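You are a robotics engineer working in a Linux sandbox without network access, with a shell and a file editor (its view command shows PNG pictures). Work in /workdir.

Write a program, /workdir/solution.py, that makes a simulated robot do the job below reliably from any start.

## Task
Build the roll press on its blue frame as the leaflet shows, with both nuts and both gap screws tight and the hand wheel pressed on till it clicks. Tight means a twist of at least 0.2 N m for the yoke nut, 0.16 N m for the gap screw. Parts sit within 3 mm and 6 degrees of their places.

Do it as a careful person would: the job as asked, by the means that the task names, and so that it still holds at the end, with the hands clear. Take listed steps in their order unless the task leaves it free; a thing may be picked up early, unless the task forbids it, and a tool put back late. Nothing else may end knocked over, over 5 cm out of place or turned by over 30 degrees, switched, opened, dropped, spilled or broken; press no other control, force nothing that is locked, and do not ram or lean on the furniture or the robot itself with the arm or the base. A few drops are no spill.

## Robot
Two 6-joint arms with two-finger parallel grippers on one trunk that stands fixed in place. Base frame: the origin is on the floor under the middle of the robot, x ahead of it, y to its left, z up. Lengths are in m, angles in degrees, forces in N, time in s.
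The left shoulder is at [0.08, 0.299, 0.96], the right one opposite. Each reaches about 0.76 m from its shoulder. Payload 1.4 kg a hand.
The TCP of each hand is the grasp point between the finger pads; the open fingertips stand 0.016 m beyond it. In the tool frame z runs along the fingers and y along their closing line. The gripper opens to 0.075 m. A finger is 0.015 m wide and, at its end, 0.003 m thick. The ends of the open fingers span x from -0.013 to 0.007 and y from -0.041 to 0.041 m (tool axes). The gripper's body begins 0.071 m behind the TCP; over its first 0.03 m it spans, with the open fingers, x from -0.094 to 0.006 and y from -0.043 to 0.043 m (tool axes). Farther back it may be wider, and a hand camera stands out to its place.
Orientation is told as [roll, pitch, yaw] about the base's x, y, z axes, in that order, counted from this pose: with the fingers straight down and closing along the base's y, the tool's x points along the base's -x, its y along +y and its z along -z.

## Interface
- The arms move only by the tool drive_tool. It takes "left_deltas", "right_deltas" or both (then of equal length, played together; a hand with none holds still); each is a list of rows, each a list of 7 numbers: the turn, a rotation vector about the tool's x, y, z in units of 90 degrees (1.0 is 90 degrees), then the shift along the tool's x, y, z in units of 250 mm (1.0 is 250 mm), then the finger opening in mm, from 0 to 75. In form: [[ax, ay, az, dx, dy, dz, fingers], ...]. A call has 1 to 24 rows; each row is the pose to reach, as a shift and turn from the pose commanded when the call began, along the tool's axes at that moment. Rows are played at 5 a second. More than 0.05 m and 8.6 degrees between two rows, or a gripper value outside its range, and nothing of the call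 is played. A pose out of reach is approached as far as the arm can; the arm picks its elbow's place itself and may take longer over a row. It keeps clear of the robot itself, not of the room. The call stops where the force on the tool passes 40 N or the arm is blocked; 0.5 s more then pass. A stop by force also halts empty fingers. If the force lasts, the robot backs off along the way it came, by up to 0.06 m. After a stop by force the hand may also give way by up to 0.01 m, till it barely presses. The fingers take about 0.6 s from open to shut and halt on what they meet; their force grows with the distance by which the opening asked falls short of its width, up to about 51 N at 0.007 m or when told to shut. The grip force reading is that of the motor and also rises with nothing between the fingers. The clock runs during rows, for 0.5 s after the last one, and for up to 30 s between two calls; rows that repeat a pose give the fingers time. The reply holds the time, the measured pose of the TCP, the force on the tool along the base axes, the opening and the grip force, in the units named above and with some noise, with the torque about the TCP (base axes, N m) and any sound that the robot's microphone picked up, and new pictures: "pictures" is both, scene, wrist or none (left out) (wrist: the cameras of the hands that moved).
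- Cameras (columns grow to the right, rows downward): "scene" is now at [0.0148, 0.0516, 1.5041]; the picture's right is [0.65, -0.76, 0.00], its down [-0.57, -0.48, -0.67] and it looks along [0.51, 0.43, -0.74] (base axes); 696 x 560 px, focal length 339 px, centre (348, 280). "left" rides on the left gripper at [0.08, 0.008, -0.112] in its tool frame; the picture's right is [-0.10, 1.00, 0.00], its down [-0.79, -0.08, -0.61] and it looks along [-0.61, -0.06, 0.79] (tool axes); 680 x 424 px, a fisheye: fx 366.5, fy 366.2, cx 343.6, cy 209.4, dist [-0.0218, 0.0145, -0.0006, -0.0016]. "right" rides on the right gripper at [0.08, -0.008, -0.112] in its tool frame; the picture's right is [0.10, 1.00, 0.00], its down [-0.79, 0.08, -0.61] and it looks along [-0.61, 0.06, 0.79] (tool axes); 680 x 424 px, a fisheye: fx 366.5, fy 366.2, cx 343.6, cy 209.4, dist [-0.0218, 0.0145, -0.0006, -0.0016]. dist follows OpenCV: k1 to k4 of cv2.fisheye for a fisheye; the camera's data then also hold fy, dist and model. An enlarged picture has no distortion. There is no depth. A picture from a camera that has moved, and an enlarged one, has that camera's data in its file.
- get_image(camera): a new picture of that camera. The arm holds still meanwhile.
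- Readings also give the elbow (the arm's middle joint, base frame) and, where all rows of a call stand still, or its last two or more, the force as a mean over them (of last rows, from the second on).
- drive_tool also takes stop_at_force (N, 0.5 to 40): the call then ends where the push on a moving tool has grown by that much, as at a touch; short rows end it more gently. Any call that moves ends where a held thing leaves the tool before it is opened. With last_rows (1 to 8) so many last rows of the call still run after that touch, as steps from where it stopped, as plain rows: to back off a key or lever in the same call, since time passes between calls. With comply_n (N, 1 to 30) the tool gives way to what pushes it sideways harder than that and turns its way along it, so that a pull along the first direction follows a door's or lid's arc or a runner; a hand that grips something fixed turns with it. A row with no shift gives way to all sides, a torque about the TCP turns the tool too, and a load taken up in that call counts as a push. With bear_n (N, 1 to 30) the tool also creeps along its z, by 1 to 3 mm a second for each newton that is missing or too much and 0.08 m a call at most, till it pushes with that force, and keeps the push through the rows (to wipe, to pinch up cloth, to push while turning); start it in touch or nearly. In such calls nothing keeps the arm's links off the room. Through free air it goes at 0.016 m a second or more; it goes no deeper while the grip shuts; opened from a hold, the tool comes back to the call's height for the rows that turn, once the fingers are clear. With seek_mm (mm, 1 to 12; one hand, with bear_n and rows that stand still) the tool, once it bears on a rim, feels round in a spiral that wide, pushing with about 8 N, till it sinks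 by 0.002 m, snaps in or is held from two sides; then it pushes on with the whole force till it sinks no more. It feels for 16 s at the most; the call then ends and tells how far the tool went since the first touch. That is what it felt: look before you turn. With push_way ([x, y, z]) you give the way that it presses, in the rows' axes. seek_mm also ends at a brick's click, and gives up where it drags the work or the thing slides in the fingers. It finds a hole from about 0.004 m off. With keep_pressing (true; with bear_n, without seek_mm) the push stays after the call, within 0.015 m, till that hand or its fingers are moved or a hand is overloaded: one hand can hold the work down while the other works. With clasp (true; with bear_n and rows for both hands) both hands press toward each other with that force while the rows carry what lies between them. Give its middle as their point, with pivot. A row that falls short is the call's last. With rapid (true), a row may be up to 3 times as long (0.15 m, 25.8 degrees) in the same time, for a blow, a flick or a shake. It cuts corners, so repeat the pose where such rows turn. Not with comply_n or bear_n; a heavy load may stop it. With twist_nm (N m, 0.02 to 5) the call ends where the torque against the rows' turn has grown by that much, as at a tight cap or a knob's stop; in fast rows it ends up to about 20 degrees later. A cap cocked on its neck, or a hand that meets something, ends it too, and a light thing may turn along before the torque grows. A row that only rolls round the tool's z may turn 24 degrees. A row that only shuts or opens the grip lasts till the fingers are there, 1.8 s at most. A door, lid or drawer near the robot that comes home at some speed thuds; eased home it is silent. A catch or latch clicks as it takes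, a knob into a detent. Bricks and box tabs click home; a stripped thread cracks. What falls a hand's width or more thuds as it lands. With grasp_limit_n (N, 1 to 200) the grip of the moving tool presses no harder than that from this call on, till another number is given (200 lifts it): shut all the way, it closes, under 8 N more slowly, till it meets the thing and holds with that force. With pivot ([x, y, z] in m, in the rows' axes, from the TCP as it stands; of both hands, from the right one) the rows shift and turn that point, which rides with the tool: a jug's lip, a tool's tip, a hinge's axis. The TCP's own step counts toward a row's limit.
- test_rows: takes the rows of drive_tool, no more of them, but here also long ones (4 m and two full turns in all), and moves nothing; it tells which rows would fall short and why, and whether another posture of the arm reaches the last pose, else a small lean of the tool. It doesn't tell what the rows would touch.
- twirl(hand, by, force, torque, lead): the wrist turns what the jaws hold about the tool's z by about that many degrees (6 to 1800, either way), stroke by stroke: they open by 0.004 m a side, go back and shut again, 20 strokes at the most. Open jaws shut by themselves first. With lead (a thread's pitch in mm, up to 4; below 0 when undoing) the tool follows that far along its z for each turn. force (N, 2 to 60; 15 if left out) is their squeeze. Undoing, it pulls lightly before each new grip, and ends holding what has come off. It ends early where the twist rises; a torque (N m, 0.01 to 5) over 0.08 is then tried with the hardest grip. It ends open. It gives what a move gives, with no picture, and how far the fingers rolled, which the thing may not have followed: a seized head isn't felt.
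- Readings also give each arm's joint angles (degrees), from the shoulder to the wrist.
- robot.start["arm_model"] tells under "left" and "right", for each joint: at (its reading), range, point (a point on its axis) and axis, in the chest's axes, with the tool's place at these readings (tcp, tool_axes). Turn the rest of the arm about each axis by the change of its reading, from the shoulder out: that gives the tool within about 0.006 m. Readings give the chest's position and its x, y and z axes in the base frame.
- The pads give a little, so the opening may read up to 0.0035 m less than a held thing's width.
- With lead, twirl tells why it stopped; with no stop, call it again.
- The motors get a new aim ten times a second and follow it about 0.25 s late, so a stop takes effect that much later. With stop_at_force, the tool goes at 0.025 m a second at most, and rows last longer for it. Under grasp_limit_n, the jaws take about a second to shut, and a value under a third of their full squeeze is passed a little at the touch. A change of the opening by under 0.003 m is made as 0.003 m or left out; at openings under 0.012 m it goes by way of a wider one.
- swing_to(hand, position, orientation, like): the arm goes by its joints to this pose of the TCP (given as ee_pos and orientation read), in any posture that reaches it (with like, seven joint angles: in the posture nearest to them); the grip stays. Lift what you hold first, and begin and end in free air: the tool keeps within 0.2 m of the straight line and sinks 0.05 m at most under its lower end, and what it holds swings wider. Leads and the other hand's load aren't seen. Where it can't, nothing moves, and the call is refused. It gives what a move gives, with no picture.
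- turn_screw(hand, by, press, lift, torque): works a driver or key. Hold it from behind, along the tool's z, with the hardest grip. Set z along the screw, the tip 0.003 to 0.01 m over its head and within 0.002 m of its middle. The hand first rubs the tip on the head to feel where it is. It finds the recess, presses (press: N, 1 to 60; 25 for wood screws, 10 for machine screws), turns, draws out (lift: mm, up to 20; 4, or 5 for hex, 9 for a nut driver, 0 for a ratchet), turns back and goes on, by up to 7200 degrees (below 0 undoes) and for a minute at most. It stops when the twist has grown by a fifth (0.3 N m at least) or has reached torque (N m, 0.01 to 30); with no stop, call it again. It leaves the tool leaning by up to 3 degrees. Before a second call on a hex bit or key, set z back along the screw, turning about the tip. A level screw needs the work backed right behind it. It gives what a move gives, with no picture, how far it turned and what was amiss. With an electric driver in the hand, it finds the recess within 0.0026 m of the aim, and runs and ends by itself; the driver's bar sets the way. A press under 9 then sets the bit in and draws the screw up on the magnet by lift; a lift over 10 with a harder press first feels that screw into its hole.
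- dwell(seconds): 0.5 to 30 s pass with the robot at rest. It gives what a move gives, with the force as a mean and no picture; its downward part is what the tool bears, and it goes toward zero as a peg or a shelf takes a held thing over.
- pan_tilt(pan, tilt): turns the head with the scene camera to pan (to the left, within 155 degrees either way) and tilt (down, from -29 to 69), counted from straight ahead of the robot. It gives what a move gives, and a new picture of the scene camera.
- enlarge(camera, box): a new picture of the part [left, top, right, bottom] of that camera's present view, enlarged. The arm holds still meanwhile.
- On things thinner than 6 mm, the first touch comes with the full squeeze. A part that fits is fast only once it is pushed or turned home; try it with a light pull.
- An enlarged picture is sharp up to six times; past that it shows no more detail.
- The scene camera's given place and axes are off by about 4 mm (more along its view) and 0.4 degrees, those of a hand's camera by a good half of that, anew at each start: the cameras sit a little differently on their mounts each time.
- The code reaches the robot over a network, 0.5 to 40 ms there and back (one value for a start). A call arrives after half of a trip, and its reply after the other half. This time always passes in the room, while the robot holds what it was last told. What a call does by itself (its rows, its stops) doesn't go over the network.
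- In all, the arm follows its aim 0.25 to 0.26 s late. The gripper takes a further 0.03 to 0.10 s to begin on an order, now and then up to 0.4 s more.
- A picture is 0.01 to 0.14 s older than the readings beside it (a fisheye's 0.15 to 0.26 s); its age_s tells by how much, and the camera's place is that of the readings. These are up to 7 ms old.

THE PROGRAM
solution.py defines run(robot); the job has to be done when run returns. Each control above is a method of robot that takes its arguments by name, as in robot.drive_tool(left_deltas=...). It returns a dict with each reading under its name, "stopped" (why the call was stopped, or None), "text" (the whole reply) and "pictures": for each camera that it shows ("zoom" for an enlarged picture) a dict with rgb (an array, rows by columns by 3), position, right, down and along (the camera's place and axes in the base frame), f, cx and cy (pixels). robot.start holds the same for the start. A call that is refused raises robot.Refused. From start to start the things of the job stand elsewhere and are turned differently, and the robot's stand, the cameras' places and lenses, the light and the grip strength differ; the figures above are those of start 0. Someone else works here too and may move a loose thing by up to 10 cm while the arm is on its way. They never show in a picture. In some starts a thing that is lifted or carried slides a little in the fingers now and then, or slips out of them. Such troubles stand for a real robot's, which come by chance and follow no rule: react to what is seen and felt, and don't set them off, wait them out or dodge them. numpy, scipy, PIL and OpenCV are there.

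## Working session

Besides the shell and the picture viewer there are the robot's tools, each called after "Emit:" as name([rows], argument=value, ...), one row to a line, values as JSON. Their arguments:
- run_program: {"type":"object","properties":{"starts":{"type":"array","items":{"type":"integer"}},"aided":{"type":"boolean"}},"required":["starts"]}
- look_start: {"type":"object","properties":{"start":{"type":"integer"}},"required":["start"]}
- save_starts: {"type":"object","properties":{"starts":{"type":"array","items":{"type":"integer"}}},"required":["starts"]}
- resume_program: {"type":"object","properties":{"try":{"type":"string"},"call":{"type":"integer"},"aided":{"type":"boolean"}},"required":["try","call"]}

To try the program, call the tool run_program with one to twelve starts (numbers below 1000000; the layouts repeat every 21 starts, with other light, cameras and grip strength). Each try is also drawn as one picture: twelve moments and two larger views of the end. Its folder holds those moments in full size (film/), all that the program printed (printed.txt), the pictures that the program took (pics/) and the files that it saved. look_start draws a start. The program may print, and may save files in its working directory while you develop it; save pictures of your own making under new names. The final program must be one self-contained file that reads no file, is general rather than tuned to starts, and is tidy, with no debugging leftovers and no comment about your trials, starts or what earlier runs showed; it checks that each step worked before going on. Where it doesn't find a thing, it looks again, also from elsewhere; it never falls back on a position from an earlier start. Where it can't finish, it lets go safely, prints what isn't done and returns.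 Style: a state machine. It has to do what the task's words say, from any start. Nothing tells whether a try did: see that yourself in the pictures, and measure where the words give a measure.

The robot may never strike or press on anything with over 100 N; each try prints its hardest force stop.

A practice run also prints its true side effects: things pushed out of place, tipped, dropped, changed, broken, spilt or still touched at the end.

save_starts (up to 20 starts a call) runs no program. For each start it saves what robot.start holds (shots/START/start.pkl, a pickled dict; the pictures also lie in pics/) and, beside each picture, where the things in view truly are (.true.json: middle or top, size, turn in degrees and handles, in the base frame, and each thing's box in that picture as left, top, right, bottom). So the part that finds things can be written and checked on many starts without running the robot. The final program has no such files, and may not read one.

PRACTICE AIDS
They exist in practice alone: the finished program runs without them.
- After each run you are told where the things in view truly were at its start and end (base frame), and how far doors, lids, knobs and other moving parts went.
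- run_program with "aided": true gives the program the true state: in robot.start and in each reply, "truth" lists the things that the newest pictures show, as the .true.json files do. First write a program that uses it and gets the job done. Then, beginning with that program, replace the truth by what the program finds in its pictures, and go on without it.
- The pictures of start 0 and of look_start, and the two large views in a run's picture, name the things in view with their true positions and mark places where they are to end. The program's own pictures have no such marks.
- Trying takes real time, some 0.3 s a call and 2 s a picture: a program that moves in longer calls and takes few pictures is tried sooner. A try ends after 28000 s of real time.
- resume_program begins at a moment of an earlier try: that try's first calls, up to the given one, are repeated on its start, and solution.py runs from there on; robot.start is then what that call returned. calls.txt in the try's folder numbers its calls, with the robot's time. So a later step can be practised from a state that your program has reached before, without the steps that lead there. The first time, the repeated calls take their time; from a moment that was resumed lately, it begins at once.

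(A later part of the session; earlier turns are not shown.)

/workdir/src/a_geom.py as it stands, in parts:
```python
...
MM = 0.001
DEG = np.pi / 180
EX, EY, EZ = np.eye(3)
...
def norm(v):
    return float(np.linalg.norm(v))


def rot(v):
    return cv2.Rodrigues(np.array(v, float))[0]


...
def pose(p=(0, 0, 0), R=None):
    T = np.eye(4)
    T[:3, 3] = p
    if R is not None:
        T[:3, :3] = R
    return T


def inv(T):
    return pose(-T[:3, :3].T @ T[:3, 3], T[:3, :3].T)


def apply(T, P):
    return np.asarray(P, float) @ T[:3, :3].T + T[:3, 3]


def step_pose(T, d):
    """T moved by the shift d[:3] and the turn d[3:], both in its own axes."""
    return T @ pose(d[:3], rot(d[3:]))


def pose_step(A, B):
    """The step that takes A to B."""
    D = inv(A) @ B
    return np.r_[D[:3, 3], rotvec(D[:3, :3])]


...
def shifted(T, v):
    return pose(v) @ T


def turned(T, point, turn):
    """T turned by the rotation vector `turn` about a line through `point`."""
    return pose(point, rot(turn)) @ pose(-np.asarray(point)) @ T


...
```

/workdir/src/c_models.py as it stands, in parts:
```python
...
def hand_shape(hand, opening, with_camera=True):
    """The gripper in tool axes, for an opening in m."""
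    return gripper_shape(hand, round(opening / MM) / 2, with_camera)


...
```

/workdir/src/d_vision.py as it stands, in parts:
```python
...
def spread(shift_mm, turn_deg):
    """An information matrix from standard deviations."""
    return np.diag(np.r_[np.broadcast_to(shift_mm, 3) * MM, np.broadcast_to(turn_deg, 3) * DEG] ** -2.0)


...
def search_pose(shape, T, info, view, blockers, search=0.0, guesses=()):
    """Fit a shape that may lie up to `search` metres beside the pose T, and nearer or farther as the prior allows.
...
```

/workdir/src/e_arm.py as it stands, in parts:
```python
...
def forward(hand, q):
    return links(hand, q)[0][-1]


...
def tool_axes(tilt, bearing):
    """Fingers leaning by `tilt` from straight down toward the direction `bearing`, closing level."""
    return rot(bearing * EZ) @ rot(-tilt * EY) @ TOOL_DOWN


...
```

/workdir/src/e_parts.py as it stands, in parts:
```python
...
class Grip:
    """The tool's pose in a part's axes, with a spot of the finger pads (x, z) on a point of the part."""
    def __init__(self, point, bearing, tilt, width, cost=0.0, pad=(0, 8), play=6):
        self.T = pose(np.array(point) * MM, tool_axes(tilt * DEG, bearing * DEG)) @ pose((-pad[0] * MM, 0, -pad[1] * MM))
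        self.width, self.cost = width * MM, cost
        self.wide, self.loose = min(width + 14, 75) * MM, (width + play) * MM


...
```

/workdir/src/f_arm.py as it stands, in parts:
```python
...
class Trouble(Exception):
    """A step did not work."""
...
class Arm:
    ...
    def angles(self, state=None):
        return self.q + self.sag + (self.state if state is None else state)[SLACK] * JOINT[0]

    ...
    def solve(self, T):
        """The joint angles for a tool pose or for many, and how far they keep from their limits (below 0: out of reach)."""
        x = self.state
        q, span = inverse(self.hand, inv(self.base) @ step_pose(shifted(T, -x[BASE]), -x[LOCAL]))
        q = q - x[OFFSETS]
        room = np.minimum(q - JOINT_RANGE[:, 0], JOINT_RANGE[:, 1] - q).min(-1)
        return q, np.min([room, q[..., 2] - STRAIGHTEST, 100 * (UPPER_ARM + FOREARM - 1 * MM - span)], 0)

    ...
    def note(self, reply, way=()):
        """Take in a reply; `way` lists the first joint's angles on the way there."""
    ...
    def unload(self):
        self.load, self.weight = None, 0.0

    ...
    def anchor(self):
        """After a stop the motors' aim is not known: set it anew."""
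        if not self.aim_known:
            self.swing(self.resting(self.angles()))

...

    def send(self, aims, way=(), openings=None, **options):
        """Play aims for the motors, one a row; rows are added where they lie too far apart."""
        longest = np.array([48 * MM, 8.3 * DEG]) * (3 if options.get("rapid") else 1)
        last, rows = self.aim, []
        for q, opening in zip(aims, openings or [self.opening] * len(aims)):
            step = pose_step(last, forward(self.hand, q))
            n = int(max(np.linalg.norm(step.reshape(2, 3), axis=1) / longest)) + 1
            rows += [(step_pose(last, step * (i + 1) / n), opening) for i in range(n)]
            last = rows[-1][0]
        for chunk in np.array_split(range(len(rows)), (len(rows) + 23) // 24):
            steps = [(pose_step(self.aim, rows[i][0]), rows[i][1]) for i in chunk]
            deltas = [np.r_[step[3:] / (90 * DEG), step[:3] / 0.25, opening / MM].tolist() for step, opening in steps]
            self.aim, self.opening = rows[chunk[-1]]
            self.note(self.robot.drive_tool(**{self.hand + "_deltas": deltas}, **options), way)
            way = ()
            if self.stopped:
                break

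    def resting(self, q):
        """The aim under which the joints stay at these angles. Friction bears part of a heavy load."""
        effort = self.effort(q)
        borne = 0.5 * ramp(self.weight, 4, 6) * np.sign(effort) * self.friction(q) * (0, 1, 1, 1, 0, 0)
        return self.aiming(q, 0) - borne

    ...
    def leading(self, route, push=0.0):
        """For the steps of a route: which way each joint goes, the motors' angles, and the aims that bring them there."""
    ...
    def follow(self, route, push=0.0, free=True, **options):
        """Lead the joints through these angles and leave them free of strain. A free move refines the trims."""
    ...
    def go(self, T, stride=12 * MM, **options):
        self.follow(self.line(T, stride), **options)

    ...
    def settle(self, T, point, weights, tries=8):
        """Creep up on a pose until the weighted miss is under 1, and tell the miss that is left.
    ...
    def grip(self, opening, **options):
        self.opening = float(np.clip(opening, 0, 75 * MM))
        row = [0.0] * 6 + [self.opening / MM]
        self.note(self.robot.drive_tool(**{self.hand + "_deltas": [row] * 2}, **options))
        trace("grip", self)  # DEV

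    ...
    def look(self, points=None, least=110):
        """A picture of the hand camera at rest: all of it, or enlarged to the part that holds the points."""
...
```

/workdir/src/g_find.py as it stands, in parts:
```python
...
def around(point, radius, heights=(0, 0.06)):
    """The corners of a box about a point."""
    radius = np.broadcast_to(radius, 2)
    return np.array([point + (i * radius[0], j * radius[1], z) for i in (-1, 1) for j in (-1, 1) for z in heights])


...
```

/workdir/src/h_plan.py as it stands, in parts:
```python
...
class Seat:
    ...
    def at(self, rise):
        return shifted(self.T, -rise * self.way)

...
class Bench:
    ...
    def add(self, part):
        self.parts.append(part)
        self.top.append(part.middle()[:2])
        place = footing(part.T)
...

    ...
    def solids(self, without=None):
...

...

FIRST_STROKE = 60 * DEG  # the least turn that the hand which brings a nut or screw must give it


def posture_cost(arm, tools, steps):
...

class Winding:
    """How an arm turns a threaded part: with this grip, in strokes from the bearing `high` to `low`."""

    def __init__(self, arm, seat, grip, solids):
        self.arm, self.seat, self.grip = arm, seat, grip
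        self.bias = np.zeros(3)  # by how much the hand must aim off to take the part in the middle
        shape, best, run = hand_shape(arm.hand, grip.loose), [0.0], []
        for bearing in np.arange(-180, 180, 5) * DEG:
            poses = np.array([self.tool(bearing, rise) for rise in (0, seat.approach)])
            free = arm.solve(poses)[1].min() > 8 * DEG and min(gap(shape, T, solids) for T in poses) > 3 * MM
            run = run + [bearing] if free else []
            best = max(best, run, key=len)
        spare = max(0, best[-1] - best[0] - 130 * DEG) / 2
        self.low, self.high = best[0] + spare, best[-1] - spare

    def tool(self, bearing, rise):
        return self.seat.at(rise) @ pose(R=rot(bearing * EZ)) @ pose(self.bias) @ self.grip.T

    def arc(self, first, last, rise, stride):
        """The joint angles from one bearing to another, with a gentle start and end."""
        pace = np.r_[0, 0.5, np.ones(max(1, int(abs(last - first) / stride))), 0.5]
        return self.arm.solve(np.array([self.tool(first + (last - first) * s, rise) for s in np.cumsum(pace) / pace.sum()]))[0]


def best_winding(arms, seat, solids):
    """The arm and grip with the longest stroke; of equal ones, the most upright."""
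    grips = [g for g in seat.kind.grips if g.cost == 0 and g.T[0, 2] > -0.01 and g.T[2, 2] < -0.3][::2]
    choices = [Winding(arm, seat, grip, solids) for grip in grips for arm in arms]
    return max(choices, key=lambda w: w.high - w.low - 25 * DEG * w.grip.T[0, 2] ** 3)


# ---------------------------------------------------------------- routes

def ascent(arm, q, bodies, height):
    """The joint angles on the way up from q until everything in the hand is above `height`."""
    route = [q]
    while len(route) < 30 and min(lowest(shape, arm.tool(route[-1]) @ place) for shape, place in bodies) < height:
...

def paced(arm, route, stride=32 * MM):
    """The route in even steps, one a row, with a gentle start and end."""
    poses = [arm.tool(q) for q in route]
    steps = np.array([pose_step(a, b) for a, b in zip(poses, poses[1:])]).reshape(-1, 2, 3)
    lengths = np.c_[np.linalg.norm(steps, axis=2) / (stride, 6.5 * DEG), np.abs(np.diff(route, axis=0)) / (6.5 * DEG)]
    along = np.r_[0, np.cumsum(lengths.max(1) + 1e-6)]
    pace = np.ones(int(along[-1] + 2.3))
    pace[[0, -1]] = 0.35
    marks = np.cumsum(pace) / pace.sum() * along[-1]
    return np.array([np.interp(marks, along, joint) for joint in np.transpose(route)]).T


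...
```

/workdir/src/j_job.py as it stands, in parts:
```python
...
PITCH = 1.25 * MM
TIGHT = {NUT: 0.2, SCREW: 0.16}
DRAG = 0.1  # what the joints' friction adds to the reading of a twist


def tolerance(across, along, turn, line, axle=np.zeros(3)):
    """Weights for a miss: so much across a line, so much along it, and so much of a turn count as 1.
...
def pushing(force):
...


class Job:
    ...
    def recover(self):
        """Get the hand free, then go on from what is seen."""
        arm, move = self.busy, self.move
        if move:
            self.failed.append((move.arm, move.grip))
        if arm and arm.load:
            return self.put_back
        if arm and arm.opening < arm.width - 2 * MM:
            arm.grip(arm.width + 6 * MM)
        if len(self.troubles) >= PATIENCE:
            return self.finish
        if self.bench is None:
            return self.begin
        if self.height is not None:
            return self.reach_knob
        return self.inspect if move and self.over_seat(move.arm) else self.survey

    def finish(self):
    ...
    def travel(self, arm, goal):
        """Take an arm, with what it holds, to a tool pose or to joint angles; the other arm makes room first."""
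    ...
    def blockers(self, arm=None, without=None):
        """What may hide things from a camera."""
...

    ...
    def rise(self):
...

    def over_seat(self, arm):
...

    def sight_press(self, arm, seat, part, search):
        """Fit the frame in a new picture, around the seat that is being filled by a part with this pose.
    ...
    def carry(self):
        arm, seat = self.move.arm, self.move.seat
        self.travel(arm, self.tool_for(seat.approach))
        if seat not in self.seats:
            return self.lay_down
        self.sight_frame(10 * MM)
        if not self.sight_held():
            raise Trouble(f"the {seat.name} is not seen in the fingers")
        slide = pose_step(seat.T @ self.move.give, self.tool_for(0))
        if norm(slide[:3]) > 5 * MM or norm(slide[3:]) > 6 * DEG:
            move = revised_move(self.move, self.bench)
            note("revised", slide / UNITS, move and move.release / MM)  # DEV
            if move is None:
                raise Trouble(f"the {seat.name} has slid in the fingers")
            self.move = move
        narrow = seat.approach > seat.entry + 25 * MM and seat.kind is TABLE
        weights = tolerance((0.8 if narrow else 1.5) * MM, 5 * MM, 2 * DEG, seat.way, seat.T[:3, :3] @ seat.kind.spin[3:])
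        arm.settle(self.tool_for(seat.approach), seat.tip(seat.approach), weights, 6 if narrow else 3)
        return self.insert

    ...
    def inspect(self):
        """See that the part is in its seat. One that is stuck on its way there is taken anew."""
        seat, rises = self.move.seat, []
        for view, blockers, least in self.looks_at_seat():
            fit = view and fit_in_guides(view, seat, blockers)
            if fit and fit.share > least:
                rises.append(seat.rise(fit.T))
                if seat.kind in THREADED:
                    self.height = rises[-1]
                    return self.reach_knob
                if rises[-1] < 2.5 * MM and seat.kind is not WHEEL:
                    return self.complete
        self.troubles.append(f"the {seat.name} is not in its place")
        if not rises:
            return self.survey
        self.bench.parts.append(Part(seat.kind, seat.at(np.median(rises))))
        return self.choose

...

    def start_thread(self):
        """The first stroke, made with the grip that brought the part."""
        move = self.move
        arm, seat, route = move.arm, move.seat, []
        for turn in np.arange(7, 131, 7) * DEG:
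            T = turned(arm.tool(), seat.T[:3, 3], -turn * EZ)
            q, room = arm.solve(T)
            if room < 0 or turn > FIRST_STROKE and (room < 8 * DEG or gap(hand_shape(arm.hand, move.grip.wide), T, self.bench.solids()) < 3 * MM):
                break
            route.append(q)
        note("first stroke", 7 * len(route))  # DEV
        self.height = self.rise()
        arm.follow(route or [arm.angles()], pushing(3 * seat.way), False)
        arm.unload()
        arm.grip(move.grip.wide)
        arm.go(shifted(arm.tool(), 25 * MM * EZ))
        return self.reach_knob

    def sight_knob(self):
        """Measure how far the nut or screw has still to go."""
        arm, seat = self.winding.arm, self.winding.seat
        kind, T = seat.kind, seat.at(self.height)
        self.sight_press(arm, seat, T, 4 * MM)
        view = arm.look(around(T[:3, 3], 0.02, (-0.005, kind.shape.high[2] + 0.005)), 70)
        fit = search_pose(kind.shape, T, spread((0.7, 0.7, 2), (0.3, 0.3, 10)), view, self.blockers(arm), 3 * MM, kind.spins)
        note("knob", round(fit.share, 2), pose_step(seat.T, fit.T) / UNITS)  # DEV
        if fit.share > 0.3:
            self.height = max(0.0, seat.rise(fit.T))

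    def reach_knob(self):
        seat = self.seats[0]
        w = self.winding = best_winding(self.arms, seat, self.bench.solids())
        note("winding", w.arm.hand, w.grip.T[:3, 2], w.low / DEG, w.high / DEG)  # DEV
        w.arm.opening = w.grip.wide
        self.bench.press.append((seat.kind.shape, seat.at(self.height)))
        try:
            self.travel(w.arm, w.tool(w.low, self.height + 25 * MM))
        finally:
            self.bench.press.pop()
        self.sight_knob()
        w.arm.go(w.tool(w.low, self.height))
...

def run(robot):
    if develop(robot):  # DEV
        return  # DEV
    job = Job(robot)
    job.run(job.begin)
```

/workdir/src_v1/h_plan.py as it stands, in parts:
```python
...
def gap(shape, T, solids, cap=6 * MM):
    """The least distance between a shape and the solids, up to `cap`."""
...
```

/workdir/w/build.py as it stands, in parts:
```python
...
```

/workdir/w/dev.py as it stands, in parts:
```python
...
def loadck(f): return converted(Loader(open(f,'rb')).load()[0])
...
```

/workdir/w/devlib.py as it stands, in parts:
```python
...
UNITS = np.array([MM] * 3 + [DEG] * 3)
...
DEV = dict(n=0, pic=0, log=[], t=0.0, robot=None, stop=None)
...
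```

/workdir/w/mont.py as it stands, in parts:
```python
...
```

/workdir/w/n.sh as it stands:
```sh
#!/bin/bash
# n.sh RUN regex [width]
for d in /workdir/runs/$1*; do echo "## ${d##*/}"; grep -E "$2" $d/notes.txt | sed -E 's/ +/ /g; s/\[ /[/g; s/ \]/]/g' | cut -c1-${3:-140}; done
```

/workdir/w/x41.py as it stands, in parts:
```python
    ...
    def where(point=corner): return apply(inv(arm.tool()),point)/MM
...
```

```bash
cd /workdir; export OMP_NUM_THREADS=1; python3 - <<'E'
import re
def sub(f,a,b,cnt=1):
    s=open(f).read(); assert s.count(a)>=1,(f,a); open(f,'w').write(s.replace(a,b,cnt))
def between(f,a,b,new):
    s=open(f).read(); i=s.index(a); j=s.index(b,i); open(f,'w').write(s[:i]+new+s[j:])
between('src/h_plan.py','class Winding:','# ---------------------------------------------------------------- routes','''class Winding:
    """How an arm turns a threaded part: with this grip, in strokes from the bearing `high` to `low`.
    A stroke is as long as one call allows, and keeps the elbow well bent."""

    def __init__(self, arm, seat, grip, solids):
        self.arm, self.seat, self.grip = arm, seat, grip
        shape, bearings = hand_shape(arm.hand, grip.wide), np.arange(-180, 180, 5) * DEG
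        poses = np.array([self.tool(bearing, 0) for bearing in bearings])
        q, room = arm.solve(poses)
        free = (np.minimum(room, arm.solve(shifted(poses, seat.approach * EZ))[1]) > 8 * DEG) & (q[:, 2] > 50 * DEG)
        free[free] = [gap(shape, T, solids) > 2.5 * MM for T in poses[free]]
        rows = np.maximum((np.abs(np.diff(q, axis=0)) / STROKE_PACE).max(1), 5 * DEG / STROKE_TURN)
        along = np.r_[0, np.cumsum(np.where(free[1:] & free[:-1], rows, 99))]
        ends = np.searchsorted(along, along + 17, "right") - 1
        first = np.argmax(bearings[ends] - bearings - 1e-3 * (along[ends] - along))
        self.low, self.high = bearings[first], bearings[ends[first]]

    def tool(self, bearing, rise):
        return self.seat.at(rise) @ pose(R=rot(bearing * EZ)) @ self.grip.T

    def arc(self, first, last, rise):
        """The joint angles from one bearing to another, one set a row."""
        route = self.arm.solve(np.array([self.tool(bearing, rise) for bearing in np.linspace(first, last, 40)]))[0]
        return paced(self.arm, route, STROKE_TURN, STROKE_PACE)


def best_winding(arms, seat, solids):
    """The arm and grip with the longest stroke; deep and upright grips are liked better."""
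    usual = seat.kind.grips[0]
    grips = [Grip(apply(usual.T, usual.pad) / MM, 0, tilt, usual.width / MM, cost + 25 * (tilt / 70) ** 4, (0, depth))
             for tilt in (0, 20, 40, 50, 60, 70) for depth, cost in ((4, 0), (7, 6), (10, 22))]
    choices = [Winding(arm, seat, grip, solids) for grip in grips for arm in arms]
    return max(choices, key=lambda w: w.high - w.low - w.grip.cost * DEG)


''')
sub('src/h_plan.py','''FIRST_STROKE = 60 * DEG  # the least turn that the hand which brings a nut or screw must give it
''','''FIRST_STROKE = 60 * DEG  # the least turn that the hand which brings a nut or screw must give it
STROKE_TURN, STROKE_PACE = 8 * DEG, np.array([5, 4, 5, 9, 9, 9]) * DEG  # of the tool and of the joints, in a row
''')
between('src/h_plan.py','def paced(','    along = np.r_[0, np.cumsum(lengths','''def paced(arm, route, turn=6.5 * DEG, joints=6.5 * DEG):
    """The route in even steps, one a row, with a gentle start and end."""
    poses = [arm.tool(q) for q in route]
    steps = np.array([pose_step(a, b) for a, b in zip(poses, poses[1:])]).reshape(-1, 2, 3)
    lengths = np.c_[np.linalg.norm(steps, axis=2) / (32 * MM, turn), np.abs(np.diff(route, axis=0)) / joints]
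''')
sub('src/e_parts.py','''        self.T = pose(np.array(point) * MM, tool_axes(tilt * DEG, bearing * DEG)) @ pose((-pad[0] * MM, 0, -pad[1] * MM))
        self.width, self.cost = width * MM, cost
''','''        self.pad, self.width, self.cost = np.array([pad[0], 0, pad[1]]) * MM, width * MM, cost
        self.T = pose(np.array(point) * MM, tool_axes(tilt * DEG, bearing * DEG)) @ pose(-self.pad)
''')
between('src/f_arm.py','    def send(','        for chunk in','''    def send(self, aims, way=(), opening=None, **options):
        """Play aims for the motors, one a row; rows are added where they lie too far apart. The fingers move first."""
        last, rows = self.aim, [] if opening is None else [self.aim]
        self.opening = self.opening if opening is None else opening
        for q in aims:
            step = pose_step(last, forward(self.hand, q))
            n = int(max(np.linalg.norm(step.reshape(2, 3), axis=1) / (48 * MM, 8.4 * DEG))) + 1
            rows += [step_pose(last, step * (i + 1) / n) for i in range(n)]
            last = rows[-1]
''')
between('src/f_arm.py','            steps = [(pose_step(self.aim, rows[i][0])','            self.note(self.robot.drive_tool(**{self.hand + "_deltas": deltas}','''            steps = [pose_step(self.aim, rows[i]) for i in chunk]
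            deltas = [np.r_[step[3:] / (90 * DEG), step[:3] / 0.25, self.opening / MM].tolist() for step in steps]
            self.aim = rows[chunk[-1]]
''')
between('src/j_job.py','    def start_thread(self):','def run(robot):','''    def start_thread(self):
        """The first stroke, made with the grip that brought the part."""
        move = self.move
        arm, seat, route = move.arm, move.seat, [move.arm.angles()] * 2
        for turn in np.arange(5, 101, 5) * DEG:
            T = turned(arm.tool(), seat.T[:3, 3], -turn * EZ)
            q, room = arm.solve(T)
            cramped = room < 8 * DEG or gap(hand_shape(arm.hand, move.grip.wide), T, self.bench.solids()) < 3 * MM
            if room < 0 or turn > FIRST_STROKE and cramped:
                break
            route.append(q)
        note("first stroke", 5 * len(route) - 10)  # DEV
        self.height = self.rise()
        arm.unload()
        arm.follow(paced(arm, route, STROKE_TURN, STROKE_PACE), pushing(3 * seat.way), False)
        arm.grip(move.grip.wide)
        arm.go(shifted(arm.tool(), 25 * MM * EZ))
        return self.reach_knob

    def sight_knob(self):
        """Measure how far the nut or screw has still to go, from where the line of sight to it meets its axis."""
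        arm, seat = self.winding.arm, self.winding.seat
        kind, T = seat.kind, seat.at(self.height)
        self.sight_press(arm, seat, T, 4 * MM)
        view = arm.look(around(T[:3, 3], 0.02, (-0.005, kind.shape.high[2] + 0.005)), 70)
        fit = search_pose(kind.shape, T, spread((0.7, 0.7, 2), (0.3, 0.3, 10)), view, self.blockers(arm), 3 * MM, kind.spins)
        knob = apply(fit.T, kind.shape.high * EZ)
        sight = knob - view.T[:3, 3]
        if fit.share > 0.3:
            self.height = max(0.0, seat.rise(shifted(fit.T, sight * ((T[:3, 3] - knob)[:2] @ sight[:2]) / (sight[:2] @ sight[:2]))))
        note("knob", round(fit.share, 2), pose_step(seat.T, fit.T) / UNITS, self.height / MM)  # DEV

    def reach_knob(self):
        seat = self.seats[0]
        w = self.winding = self.winding or best_winding(self.arms, seat, self.bench.solids())
        note("winding", w.arm.hand, w.grip.T[:3, 2], w.grip.pad / MM, w.low / DEG, w.high / DEG)  # DEV
        w.arm.opening = w.grip.wide
        self.bench.press.append((seat.kind.shape, seat.at(self.height)))
        try:
            self.travel(w.arm, w.tool(w.high, self.height + 25 * MM))
        finally:
            self.bench.press.pop()
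        self.sight_knob()
        w.arm.go(w.tool(w.high, self.height))
        return self.wind

    def twist(self):
        """The torque with which the hand turns the part."""
        arm = self.winding.arm
        return (arm.torque + np.cross((arm.tool() - self.winding.seat.T)[:3, 3], arm.force))[2]

    def close_in(self, bearing, within):
        """Bring the open fingers round the middle of the knob."""
        w = self.winding
        T = w.tool(bearing, self.height)
        w.arm.anchor()
        if w.arm.settle(T, apply(T, w.grip.pad), tolerance(within, within, 4 * DEG, EZ), 6) > 2:
            raise Trouble(f"the fingers do not get round the {w.seat.name}")

    def stroke(self):
        """Forth with a light grip, which slides once the part is down, and back with open fingers.
        Tells whether the part held against it."""
        w = self.winding
        arm, light = w.arm, w.grip.width - 4.5 * MM
        self.close_in(w.high, 2.5 * MM)
        arm.follow(w.arc(w.high, w.low, self.height), free=False, opening=light)
        empty, firm = arm.width < light + 1.2 * MM, self.twist() > FREE_TWIST
        note("stroke", inv(w.tool(w.low, self.height)) @ arm.tool()[:, 3] / MM, arm.force, round(self.twist(), 2), arm.width / MM)  # DEV
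        if arm.stopped or empty:
            arm.grip(w.grip.wide)
            raise Trouble(f"the fingers lose the {w.seat.name}")
        self.height = max(0.0, self.height - PITCH * (w.high - w.low) / (2 * np.pi))
        arm.follow(w.arc(w.low, w.high, self.height), opening=w.grip.wide)
        return firm

    def wind(self):
        """Some strokes, then a look at how far the part has come."""
        w, before = self.winding, self.height
        strokes = int(np.clip((before + 1 * MM) / PITCH * 2 * np.pi / (w.high - w.low), 2, 6))
        firm = any(self.stroke() and self.height < NEARLY_DOWN for _ in range(strokes))
        self.sight_knob()
        stalled = before - self.height < 0.2 * MM
        if self.height < (NEARLY_DOWN if firm or stalled else 0.5 * MM):
            return self.tighten
        if stalled:
            raise Trouble(f"the {w.seat.name} does not go down")
        self.troubles = self.troubles[:-1]
        return self.wind

    def tighten(self):
        """Small steps with the hardest grip, until it slides or the twist is well past the one asked for."""
        w = self.winding
        arm, seat = w.arm, w.seat
        bearing = min(w.high, (w.low + w.high) / 2 + 20 * DEG)
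        arm.follow(w.arc(w.high, bearing, self.height))
        self.close_in(bearing, 1.5 * MM)
        arm.grip(0)
        route = np.array([arm.solve(turned(arm.tool(), seat.T[:3, 3], -turn * DEG * EZ))[0] for turn in np.arange(0, 36, 2)])
        twists = [0.0, 0.0]
        for aim in arm.leading(route)[2]:
            arm.send([aim] * 2)
            twists.append(self.twist() - DRAG)
            if arm.stopped or min(twists[-2:]) > 2 * TIGHT[seat.kind] or len(twists) > 7 and max(twists) < FREE_TWIST:
                break
        note("twists", np.array(twists))  # DEV
        arm.send([arm.resting(arm.angles())] * 2)
        arm.grip(w.grip.wide)
        if sorted(twists)[-2] < TIGHT[seat.kind] + 0.03:
            self.troubles.append(f"the {seat.name} is not tight")
            arm.follow(w.arc(bearing - 2 * (len(twists) - 2) * DEG, w.high, self.height))
            return self.wind
        self.sight_knob()
        arm.go(shifted(arm.tool(), 25 * MM * EZ))
        if self.height > NEARLY_DOWN:
            raise Trouble(f"the {seat.name} binds before it is down")
        return self.complete


''')
sub('src/j_job.py','''DRAG = 0.1  # what the joints' friction adds to the reading of a twist
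''','''DRAG, FREE_TWIST = 0.1, 0.1  # what the joints' friction adds to the reading of a twist, and the most that a free thread takes
NEARLY_DOWN = 3 * MM
''')
sub('src/j_job.py','''        if self.height is not None:
            return self.reach_knob
        return self.inspect if move and self.over_seat(move.arm) else self.survey
''','''        return self.inspect if self.height is not None or move and self.over_seat(move.arm) else self.survey
''')
sub('src/j_job.py','''        arm, seat = self.move.arm, self.move.seat
        middle = apply(seat.T, seat.kind.shape.middle)
        yield self.sight_press''','''        arm, seat = self.busy or self.move.arm, self.move.seat
        middle = apply(seat.T, seat.kind.shape.middle)
        yield self.sight_press''')
sub('src/j_job.py','''        seat, rises = self.move.seat, []
        for view''','''        seat, rises, self.height = self.move.seat, [], None
        for view''')
E
grep -n "def shifted" -A6 src/a_geom.py; grep -n "openings\|rapid\|paced(" src/*.py
cat > w/t61.py <<'E'
exec(open('/workdir/w/dev.py').read())
import time
for run in sys.argv[1:]:
    seen=set()
    for f in sorted(glob.glob(f'/workdir/runs/{run}/c*_reach_knob.ck')):
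        job=loadck(f); seat=job.seats[0]
        if seat.name in seen: continue
        seen.add(seat.name); t=time.time(); w=best_winding(job.arms,seat,job.bench.solids())
        print(run,f[-22:-14],seat.name,w.arm.hand,round(np.degrees(np.arccos(-w.grip.T[2,2]))),w.grip.pad[2]/MM,round(w.low/DEG),round(w.high/DEG),len(w.arc(w.low,w.high,0.007)),round(time.time()-t,1))
E
python3 w/t61.py 038_start204 038_start210 038_start206 038_start208 038_start209
```

```text
63:def shifted(T, v):
64-    return pose(v) @ T
65-
66-
67-def turned(T, point, turn):
68-    """T turned by the rotation vector `turn` about a line through `point`."""
69-    return pose(point, rot(turn)) @ pose(-np.asarray(point)) @ T
src/h_plan.py:293:        return paced(self.arm, route, STROKE_TURN, STROKE_PACE)
src/h_plan.py:316:def paced(arm, route, turn=6.5 * DEG, joints=6.5 * DEG):
src/h_plan.py:347:            return paced(arm, route)
src/h_plan.py:348:    return paced(arm, max(routes, key=lambda r: r[0])[1])
src/j_job.py:525:        arm.follow(paced(arm, route, STROKE_TURN, STROKE_PACE), pushing(3 * seat.way), False)
038_start204 04/c0351 left yoke nut left 50 7.0 -80 30 19 0.6
038_start204 04/c0444 right yoke nut right 70 4.0 -25 75 18 0.5
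038_start204 04/c0580 left gap screw left 60 4.0 -65 35 18 0.5
038_start204 04/c0686 right gap screw right 50 10.0 -25 75 18 0.5
038_start210 10/c0297 left yoke nut left 0 7.0 -130 5 19 0.7
038_start210 10/c0371 right yoke nut left 0 7.0 -145 -10 19 0.8
038_start210 10/c0469 left gap screw left 0 7.0 -130 5 19 0.7
038_start206 06/c0366 left yoke nut left 50 7.0 -75 30 18 0.6
038_start208 08/c0598 left yoke nut left 50 7.0 -80 30 18 0.6
038_start208 08/c0706 right yoke nut right 70 4.0 -25 75 17 0.5
038_start209 09/c0343 left yoke nut left 50 7.0 -80 30 18 0.6
038_start209 09/c0467 right yoke nut right 70 4.0 -25 75 18 0.5
038_start209 09/c0551 left gap screw left 60 4.0 -65 35 18 0.5
038_start209 09/c0656 right gap screw right 50 10.0 -25 75 18 0.6
```

```bash
cd /workdir; export OMP_NUM_THREADS=1; cat > w/ed.py <<'E'
def sub(f,a,b,cnt=1):
    f='/workdir/src/'+f; s=open(f).read(); assert s.count(a)>=1,(f,a); open(f,'w').write(s.replace(a,b,cnt))
def between(f,a,b,new):
    f='/workdir/src/'+f; s=open(f).read(); i=s.index(a); j=s.index(b,i); open(f,'w').write(s[:i]+new+s[j:])
E
python3 - <<'E'
exec(open('w/ed.py').read())
between('j_job.py','''        if sorted(twists)[-2] < TIGHT''','        if self.height > NEARLY_DOWN','''        self.sight_knob()
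        arm.go(shifted(arm.tool(), 25 * MM * EZ))
        if sorted(twists)[-2] < TIGHT[seat.kind] + 0.03:
            raise Trouble(f"the {seat.name} is not tight")
''')
sub('j_job.py','''        self.troubles = self.troubles[:-1]
''','''        if before - self.height > 1 * MM:
            self.troubles = self.troubles[:-1]
''')
E
cat > w/x52.py <<'E'
def EXPERIMENT(job):
    job.winding = None
    job.run(job.reach_knob)
E
python3 w/build.py resume=038_start206:375 x=w/x52.py "stop=right yoke nut"
```

```text
/workdir/runs/038_start206/c0375_wind.ck
```

Emit:
resume_program(try="038_start206", call=375)

```text
start 206: the program ran to its end; ended at 914 s after 99 calls; force stops 0; side effects: none; picture: runs/041_start206/film.png
truly, at the start (base frame, m): lower roll middle [0.429, 0.308, 0.771], turned 25.0 degrees; long-ended upper roll middle [0.499, 0.329, 0.771], turned 25.0 degrees; press yoke middle [0.665, 0.284, 0.746], turned -110.0 degrees; half bearing middle [0.51, 0.167, 0.749], turned -108.0 degrees; double bearing middle [0.499, -0.119, 0.757], turned -117.0 degrees; half bearing middle [0.425, -0.198, 0.749], turned -106.0 degrees; feed table middle [0.677, -0.176, 0.758], turned -109.0 degrees; half bearing middle [0.476, -0.049, 0.749], turned -59.0 degrees; double bearing middle [0.404, -0.11, 0.757], turned -69.0 degrees; half bearing middle [0.455, -0.259, 0.749], turned -67.0 degrees; feed table middle [0.645, -0.344, 0.758], turned -83.0 degrees; yoke nut middle [0.511, -0.268, 0.749], turned -108.0 degrees; gap screw middle [0.567, -0.302, 0.77], turned -91.0 degrees; yoke nut middle [0.465, -0.312, 0.749], turned -79.0 degrees; gap screw middle [0.567, -0.362, 0.77], turned -91.0 degrees; hand wheel middle [0.554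, -0.181, 0.776], turned -4.0 degrees
truly, at the end (base frame, m): lower roll middle [0.59, 0.015, 0.79], turned -180.0 degrees; long-ended upper roll middle [0.591, 0.004, 0.824], turned 0.0 degrees; press yoke middle [0.591, 0.009, 0.852], turned -90.0 degrees; half bearing middle [0.59, 0.076, 0.781], turned -90.0 degrees; double bearing middle [0.59, 0.076, 0.807], turned -90.0 degrees; half bearing middle [0.59, 0.076, 0.833], turned -90.0 degrees; feed table middle [0.677, -0.176, 0.758], turned -109.0 degrees; half bearing middle [0.59, -0.056, 0.833], turned -90.0 degrees; feed table middle [0.645, -0.344, 0.758], turned -83.0 degrees; yoke nut middle [0.511, -0.268, 0.749], turned -108.0 degrees; gap screw middle [0.567, -0.302, 0.77], turned -91.0 degrees; yoke nut middle [0.564, 0.076, 0.867], turned -38.0 degrees; gap screw middle [0.567, -0.362, 0.77], turned -91.0 degrees; hand wheel middle [0.554, -0.181, 0.776], turned -4.0 degrees; roll holder middle [0.464, 0.319, 0.756], turned -65.0 degrees; wheel holder middle [0.556, -0.19, 0.75], turned -93.0 degrees
```

```bash
cd /workdir; w/n.sh 041 '.' 120 | grep -v locate | head -90
```

```text
## 041_start206
[375 0s] == reach_knob left yoke nut
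[375 0s] winding left [0.77 0. -0.64] [0. 0. 7.] -75.0 30.0
[379 631s] knob 0.75 [-0.64 0.23 7.23 0.04 -0.06 -0.] 7.12
[380 633s] == wind left yoke nut
[382 636s] settled 2 0.81 [-0.72 0.31 -1.84 0.12 -0.3 -0.42]
[383 641s] stroke [-1.74 -1.21 0.19 1000.] [-0.1 -0.6 -1.1] 0.02 22.1
[384 647s] settled 0 0.29 [-0.46 -0.54 -0.07 0.15 0.01 0.08]
[385 652s] stroke [-0.41 -0.94 1.58 1000.] [-1.8 -1.1 -1.7] 0.07 22.1
[386 658s] settled 0 0.71 [-0.58 -1.51 -0.74 -0.21 -0.01 -0.14]
[387 663s] stroke [-0.71 -1.09 1.28 1000.] [2. -1.1 -0.5] 0.01 22.4
[388 668s] settled 0 0.58 [-0.41 -0.52 -1.28 0.12 -0.1 -0.12]
[389 674s] stroke [-0.99 -0.93 0.71 1000.] [-2. -0.7 -0.7] -0.01 22.1
[390 679s] settled 0 0.56 [-1.09 -0.08 -0.84 0.18 0.14 0.24]
[391 685s] stroke [-1.04 -1.18 1.43 1000.] [0.7 -1.2 -0.7] 0.03 22.1
[392 690s] settled 0 0.54 [0.01 -1.22 0.55 -0.17 0.05 -0.16]
[393 696s] stroke [0.79 -1.31 1.22 1000.] [-0. -0.9 -0.7] 0.01 22.4
[396 701s] knob 0.62 [-0.1 -0.44 4.9 0.14 -0. 0.] 4.879
[396 701s] == wind left yoke nut
[396 701s] settled 0 0.8 [0.02 1.96 -0.28 0.03 0.16 0.1]
[397 707s] stroke [0.17 -1.24 0.39 1000.] [0.4 0.1 -0.2] 0.05 22.4
[398 713s] settled 0 0.13 [-0.22 -0.18 0.17 0. -0.01 -0.03]
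[399 718s] stroke [0.38 -1.19 1.23 1000.] [-0.5 -0.6 -0.4] 0.03 22.4
[400 724s] settled 0 0.5 [-0.49 -0.18 -1.13 0.02 0.1 0.05]
[401 729s] stroke [-0.88 -1.02 0.44 1000.] [-1.5 -0.3 -1.7] 0.02 22.1
[402 734s] settled 0 0.15 [-0.23 0.24 -0.04 0.24 -0.02 0.05]
[403 740s] stroke [0.53 -1.08 0.9 1000.] [-0.5 -1.2 -1.6] 0.08 22.4
[404 745s] settled 0 0.21 [0.09 -0.14 -0.48 -0.01 -0.14 -0.07]
[405 751s] stroke [0.35 -1.07 0.76 1000.] [-1.4 0.7 -2.1] 0.06 22.1
[406 756s] settled 0 0.67 [0.92 -1.28 0.57 -0.2 -0. -0.02]
[407 761s] stroke [1.36 -1.19 0.83 1000.] [-0.6 -1. -2.3] 0.06 22.4
[410 767s] knob 0.64 [-0.17 -0.5 2.64 0.07 0.02 -0.] 2.614
[410 767s] == wind left yoke nut
[410 767s] settled 0 0.69 [-0.41 1.61 0.44 0.07 0.12 -0.06]
[411 773s] stroke [0.49 -1.4 1.01 1000.] [0.8 -0. 0.2] 0.03 22.4
[412 779s] settled 0 0.35 [0.43 -0.64 -0.36 -0.17 -0.23 0.21]
[413 784s] stroke [0.5 -1.17 0.83 1000.] [-0. -1.1 -0.9] 0.0 22.4
[414 790s] settled 0 0.28 [0.44 -0.06 0.55 0.04 -0.03 -0.06]
[415 795s] stroke [0.82 -1.03 0.88 1000.] [-1.4 0.6 -1.9] 0.01 22.4
[416 800s] settled 0 0.22 [0.11 0.24 0.47 -0.06 0.02 -0.01]
[417 806s] stroke [0.27 -1.25 1.44 1000.] [1.5 -0.5 0.3] -0.01 22.4
[418 811s] settled 0 0.39 [0.32 0.88 -0.27 0.08 0.01 0.01]
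[419 817s] stroke [0.41 -1.25 0.74 1000.] [-1.1 -0.5 0.2] 0.03 22.4
[420 822s] settled 0 0.36 [-0.67 0.12 -0.59 0.2 0.1 0.06]
[421 828s] stroke [-0.65 -1.69 1.55 1000.] [1.3 0.2 -0.3] 0.02 22.4
[424 834s] knob 0.68 [-0.32 -0.15 0.41 0.11 0.01 -0.] 0.391
[424 834s] == tighten left yoke nut
[427 839s] settled 2 0.3 [0.04 0.04 0.42 0.13 -0.24 0.34]
[434 846s] twists [0. 0. -0.05 -0.03 -0.04 -0.05 0.01 0.]
[438 848s] knob 0.67 [-0.18 0.17 0.39 0.06 -0.08 0.] 0.377
[439 851s] TROUBLE the left yoke nut is not tight
[439 851s] == recover left yoke nut
[439 851s] == inspect left yoke nut
[440 851s] check left yoke nut 0.83 157 [-0.09 -0.1 0.46 0.08 0.19 0.] 0.78 0.26
[440 851s] == reach_knob left yoke nut
[440 851s] winding left [0.77 0. -0.64] [0. 0. 7.] -75.0 30.0
[443 855s] knob 0.68 [-0.19 -0.39 0.38 0.09 -0.07 -0.] 0.297
[444 858s] == wind left yoke nut
[444 858s] settled 0 0.43 [0.96 0.11 -0.45 -0.05 -0.21 0.12]
[445 863s] stroke [-0.92 -0.63 1.33 1000.] [1.5 -1.1 0.9] 0.05 22.4
[446 869s] settled 0 0.81 [-0.17 -1.04 -1.73 -0.04 0.2 -0.07]
[447 874s] stroke [-1.08 -0.91 0.24 1000.] [-1. 0.1 -0.6] 0.02 22.1
[448 880s] settled 0 0.24 [-0.55 -0.06 0.16 0.16 -0.04 -0.06]
[449 885s] stroke [0.11 -0.13 1.18 1000.] [0.6 -2. -0.5] 0.06 22.4
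[452 890s] knob 0.66 [-0.13 -0.07 -0.39 0.12 0. 0.] 0.0
[452 890s] == tighten left yoke nut
[454 895s] settled 1 0.8 [-0.84 0.57 -0.6 0.32 0.5 0.01]
[469 909s] twists [0. 0. 0.28 0.34 0.29 0.28 0.28 0.26 0.23 0.17 0.24 0.28 0.36 0.36 0.45 0.44]
[473 911s] knob 0.68 [-0.01 -0.19 -0.48 -0.01 -0.01 -0.01] 0.0
[474 914s] == complete left yoke nut
[474 914s] == choose right yoke nut
```

```bash
cd /workdir; export OMP_NUM_THREADS=1; python3 - <<'E'
exec(open('w/ed.py').read())
between('h_plan.py','    def arc(self','        return paced(self.arm, route, STROKE','''    def arc(self, last, rise):
        """The joint angles from the present bearing to another, one set a row."""
        across = (inv(self.seat.T) @ self.arm.tool())[:3, 1]
        bearings = np.linspace(np.arctan2(-across[0], across[1]), last, 40)
        route = self.arm.solve(np.array([self.tool(bearing, rise) for bearing in bearings]))[0]
''')
sub('h_plan.py','np.arange(-180, 180, 5) * DEG\n        poses = np.array([self.tool','np.arange(-160, 161, 5) * DEG\n        poses = np.array([self.tool')
between('j_job.py','        arm.follow(w.arc(w.high, w.low','        return firm','''        arm.follow(w.arc(w.low, self.height), free=False, opening=light)
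        empty, firm = arm.width < light + 1.2 * MM, arm.stopped or self.twist() > FREE_TWIST
        note("stroke", (inv(w.tool(w.low, self.height)) @ arm.tool())[:3, 3] / MM, arm.force, round(self.twist(), 2), arm.width / MM)  # DEV
        if arm.stopped or empty:
            arm.grip(w.grip.wide)
            arm.anchor()
            if self.height > NEARLY_DOWN or not firm:
                raise Trouble(f"the fingers lose the {w.seat.name}")
        self.height = max(0.0, self.height - PITCH * (w.high - w.low) / (2 * np.pi))
        arm.follow(w.arc(w.high, self.height), opening=w.grip.wide)
''')
sub('j_job.py','''        if self.height < (NEARLY_DOWN if firm or stalled else 0.5 * MM):''','''        if self.height < NEARLY_DOWN and (firm or stalled):''')
sub('j_job.py','w.arc(w.high, bearing, self.height)','w.arc(bearing, self.height)')
E
python3 - <<'E'
exec(open('/workdir/w/dev.py').read())
job=loadck('/workdir/runs/041_start206/'+sorted(f for f in os.listdir('/workdir/runs/041_start206') if 'wind' in f)[1]); w=job.winding
across=(inv(w.seat.T)@w.arm.tool())[:3,1]; print(np.degrees(np.arctan2(-across[0],across[1])), w.high/DEG)
E
awk '/choose rear feed table/{f=1} f' runs/038_start202/notes.txt | sed -E 's/ +/ /g; s/\[ /[/g; s/ \]/]/g' | cut -c1-150 | head -90
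```

```text
29.896840258927167 29.999999999999996
[692 1316s] == choose rear feed table
[692 1316s] plan rear feed table rear (10.6, [('r', 216)], 19) [0.77 -0.12 -0.63] [0.78 0. -0.63] 6.429
[692 1316s] == pick rear feed table
[694 1321s] locate 0.83 [-0.23 -2.47 -1.14 0.13 0.35 0.43] chi 2.4
[694 1321s] part feed table 0.83 [-0.18 -1.77 -0.07 0.12 0.27 0.39]
[697 1325s] locate 0.55 [-0.09 3.47 0.03 0.09 0.08 -0.1] chi 1.1
[697 1325s] part feed table 0.55 [0. 2.56 0.01 0.07 0.06 -0.04]
[699 1327s] settled 2 0.62 [-0.39 -0.15 0.33 0.73 -0.27 0.67]
[700 1329s] width 53.3 54.0
[701 1331s] == carry rear feed table
[703 1336s] poor frame 0.149
[704 1336s] locate 0.2 [0.65 -2.16 0.61 -0.02 0.01 -0.11] chi 1.4
[705 1336s] held 0.8 [-0.32 -0.41 0.14 -0.18 0.45 0.38]
[711 1344s] settled 6 3.12 [1.84 1.45 2.61 1.57 0.99 0.5]
[711 1344s] == insert rear feed table
[713 1346s] locate 0.47 [0.28 0.2 0.69 -0.08 0.01 -0.06] chi 1.2
[716 1350s] settled 3 0.64 [-0.34 -0.21 -1.62 -0.49 0.3 0.2]
[717 1350s] poor frame 0.061
[718 1350s] locate 0.55 [-0.07 0.1 1.08 0.03 0.01 -0.01] chi 7.2
[720 1352s] poor frame 0.19
[721 1352s] locate 0.34 [-0.03 -0. -0.19 0.02 0.01 -0.] chi 0.4
[721 1352s] dive [0.26 -0.23 9.1 0.13 0.03 -0.28] 0.505 [-3.49 -1.51 -0.6]
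[723 1354s] held 0.0 [0. 0. 0. 0. 0. 0.]
[724 1354s] held 0.49 [28.58 0.45 15.21 0.31 -32.18 -0.24]
[725 1354s] locate 0.58 [0.01 0.14 -0.54 -0.01 -0.06 0.] chi 2.6
[733 1364s] settled 6 10.89 [-7.19 -6.96 -18.34 1.41 -5.83 4.84]
[734 1364s] locate 0.41 [-2.54 1.05 1.43 0.03 0.07 0.15] chi 3.7
[746 1379s] settled 6 11.1 [-7.24 -6.83 -28.25 -3. 2.06 2.15]
[747 1379s] locate 0.67 [0.2 0.92 -2.25 -0.02 -0.07 0.02] chi 4.1
[759 1393s] settled 6 11.05 [-7.06 -5.29 -30.34 -2.44 2.21 2.77]
[760 1393s] locate 0.59 [0.11 0.18 -0.4 -0. -0.01 0.] chi 1.2
[772 1408s] settled 6 11.08 [-7.29 -3.99 -30.77 -2.17 2.29 3.1]
[772 1408s] TROUBLE the rear feed table cannot be lined up
[772 1408s] == recover rear feed table
[772 1408s] == put_back rear feed table
[773 1409s] == carry rear feed table
[774 1412s] STOPPED drive_tool stopped in row 9 (right hand): the arm was blocked (hand on something outside); the commanded pose is now the measured 
[776 1414s] STOPPED drive_tool stopped in row 7 (right hand): the force on the tool passed its limit at 63 N (the readings are from after the stop); t
[778 1417s] STOPPED drive_tool stopped in row 6 (right hand): the force on the tool passed its limit at 58 N (the readings are from after the stop); t
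[778 1417s] TROUBLE the arm is held up on its way
[778 1417s] == recover rear feed table
[778 1417s] == put_back rear feed table
[778 1417s] == carry rear feed table
[780 1421s] STOPPED drive_tool stopped in row 6 (right hand): the force on the tool passed its limit at 48 N (the readings are from after the stop); t
[782 1424s] STOPPED drive_tool stopped in row 6 (right hand): the force on the tool passed its limit at 53 N (the readings are from after the stop); t
[784 1427s] STOPPED drive_tool stopped in row 7 (right hand): the force on the tool passed its limit at 50 N (the readings are from after the stop); t
[784 1427s] TROUBLE the arm is held up on its way
[784 1427s] == recover rear feed table
[784 1427s] == put_back rear feed table
[784 1427s] == carry rear feed table
[786 1430s] STOPPED drive_tool stopped in row 10 (right hand): the arm was blocked (hand on something outside); the commanded pose is now the measured
[788 1434s] STOPPED drive_tool stopped in row 10 (right hand): the arm was blocked (hand on something outside); the commanded pose is now the measured
[790 1437s] STOPPED drive_tool stopped in row 8 (right hand): the arm was blocked (hand on something outside); the commanded pose is now the measured 
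[790 1437s] TROUBLE the arm is held up on its way
[790 1437s] == recover rear feed table
[790 1437s] == put_back rear feed table
[790 1437s] == carry rear feed table
[792 1440s] STOPPED drive_tool stopped in row 8 (right hand): the arm was blocked (hand on something outside); the commanded pose is now the measured 
[794 1444s] STOPPED drive_tool stopped in row 8 (right hand): the arm was blocked (hand on something outside); the commanded pose is now the measured 
[796 1447s] STOPPED drive_tool stopped in row 8 (right hand): the arm was blocked (hand on something outside); the commanded pose is now the measured 
[796 1447s] TROUBLE the arm is held up on its way
[796 1447s] == recover rear feed table
[796 1447s] == put_back rear feed table
[796 1447s] == carry rear feed table
[798 1450s] STOPPED drive_tool stopped in row 8 (right hand): the arm was blocked (hand on something outside); the commanded pose is now the measured 
[800 1453s] STOPPED drive_tool stopped in row 8 (right hand): the arm was blocked (hand on something outside); the commanded pose is now the measured 
[802 1456s] STOPPED drive_tool stopped in row 9 (right hand): the arm was blocked (hand on something outside); the commanded pose is now the measured 
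[802 1456s] TROUBLE the arm is held up on its way
[802 1456s] == recover rear feed table
[802 1456s] == put_back rear feed table
[802 1456s] == carry rear feed table
[804 1460s] STOPPED drive_tool stopped in row 8 (right hand): the arm was blocked (hand on something outside); the commanded pose is now the measured 
[806 1463s] STOPPED drive_tool stopped in row 8 (right hand): the arm was blocked (hand on something outside); the commanded pose is now the measured 
[808 1466s] STOPPED drive_tool stopped in row 8 (right hand): the arm was blocked (hand on something outside); the commanded pose is now the measured 
[808 1466s] TROUBLE the arm is held up on its way
[808 1466s] == recover rear feed table
[808 1466s] == put_back rear feed table
[808 1466s] == carry rear feed table
[810 1470s] STOPPED drive_tool stopped in row 8 (right hand): the arm was blocked (hand on something outside); the commanded pose is now the measured 
[812 1473s] STOPPED drive_tool stopped in row 8 (right hand): the arm was blocked (hand on something outside); the commanded pose is now the measured 
[814 1476s] STOPPED drive_tool stopped in row 8 (right hand): the arm was blocked (hand on something outside); the commanded pose is now the measured 
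[814 1476s] TROUBLE the arm is held up on its way
[814 1476s] == recover rear feed table
[814 1476s] == put_back rear feed table
[814 1476s] == carry rear feed table
[816 1479s] STOPPED drive_tool stopped in row 8 (right hand): the arm was blocked (hand on something outside); the commanded pose is now the measured 
[818 1482s] STOPPED drive_tool stopped in row 8 (right hand): the arm was blocked (hand on something outside); the commanded pose is now the measured 
[820 1486s] STOPPED drive_tool stopped in row 8 (right hand): the arm was blocked (hand on something outside); the commanded pose is now the measured 
[820 1486s] TROUBLE the arm is held up on its way
[820 1486s] == recover rear feed table
```

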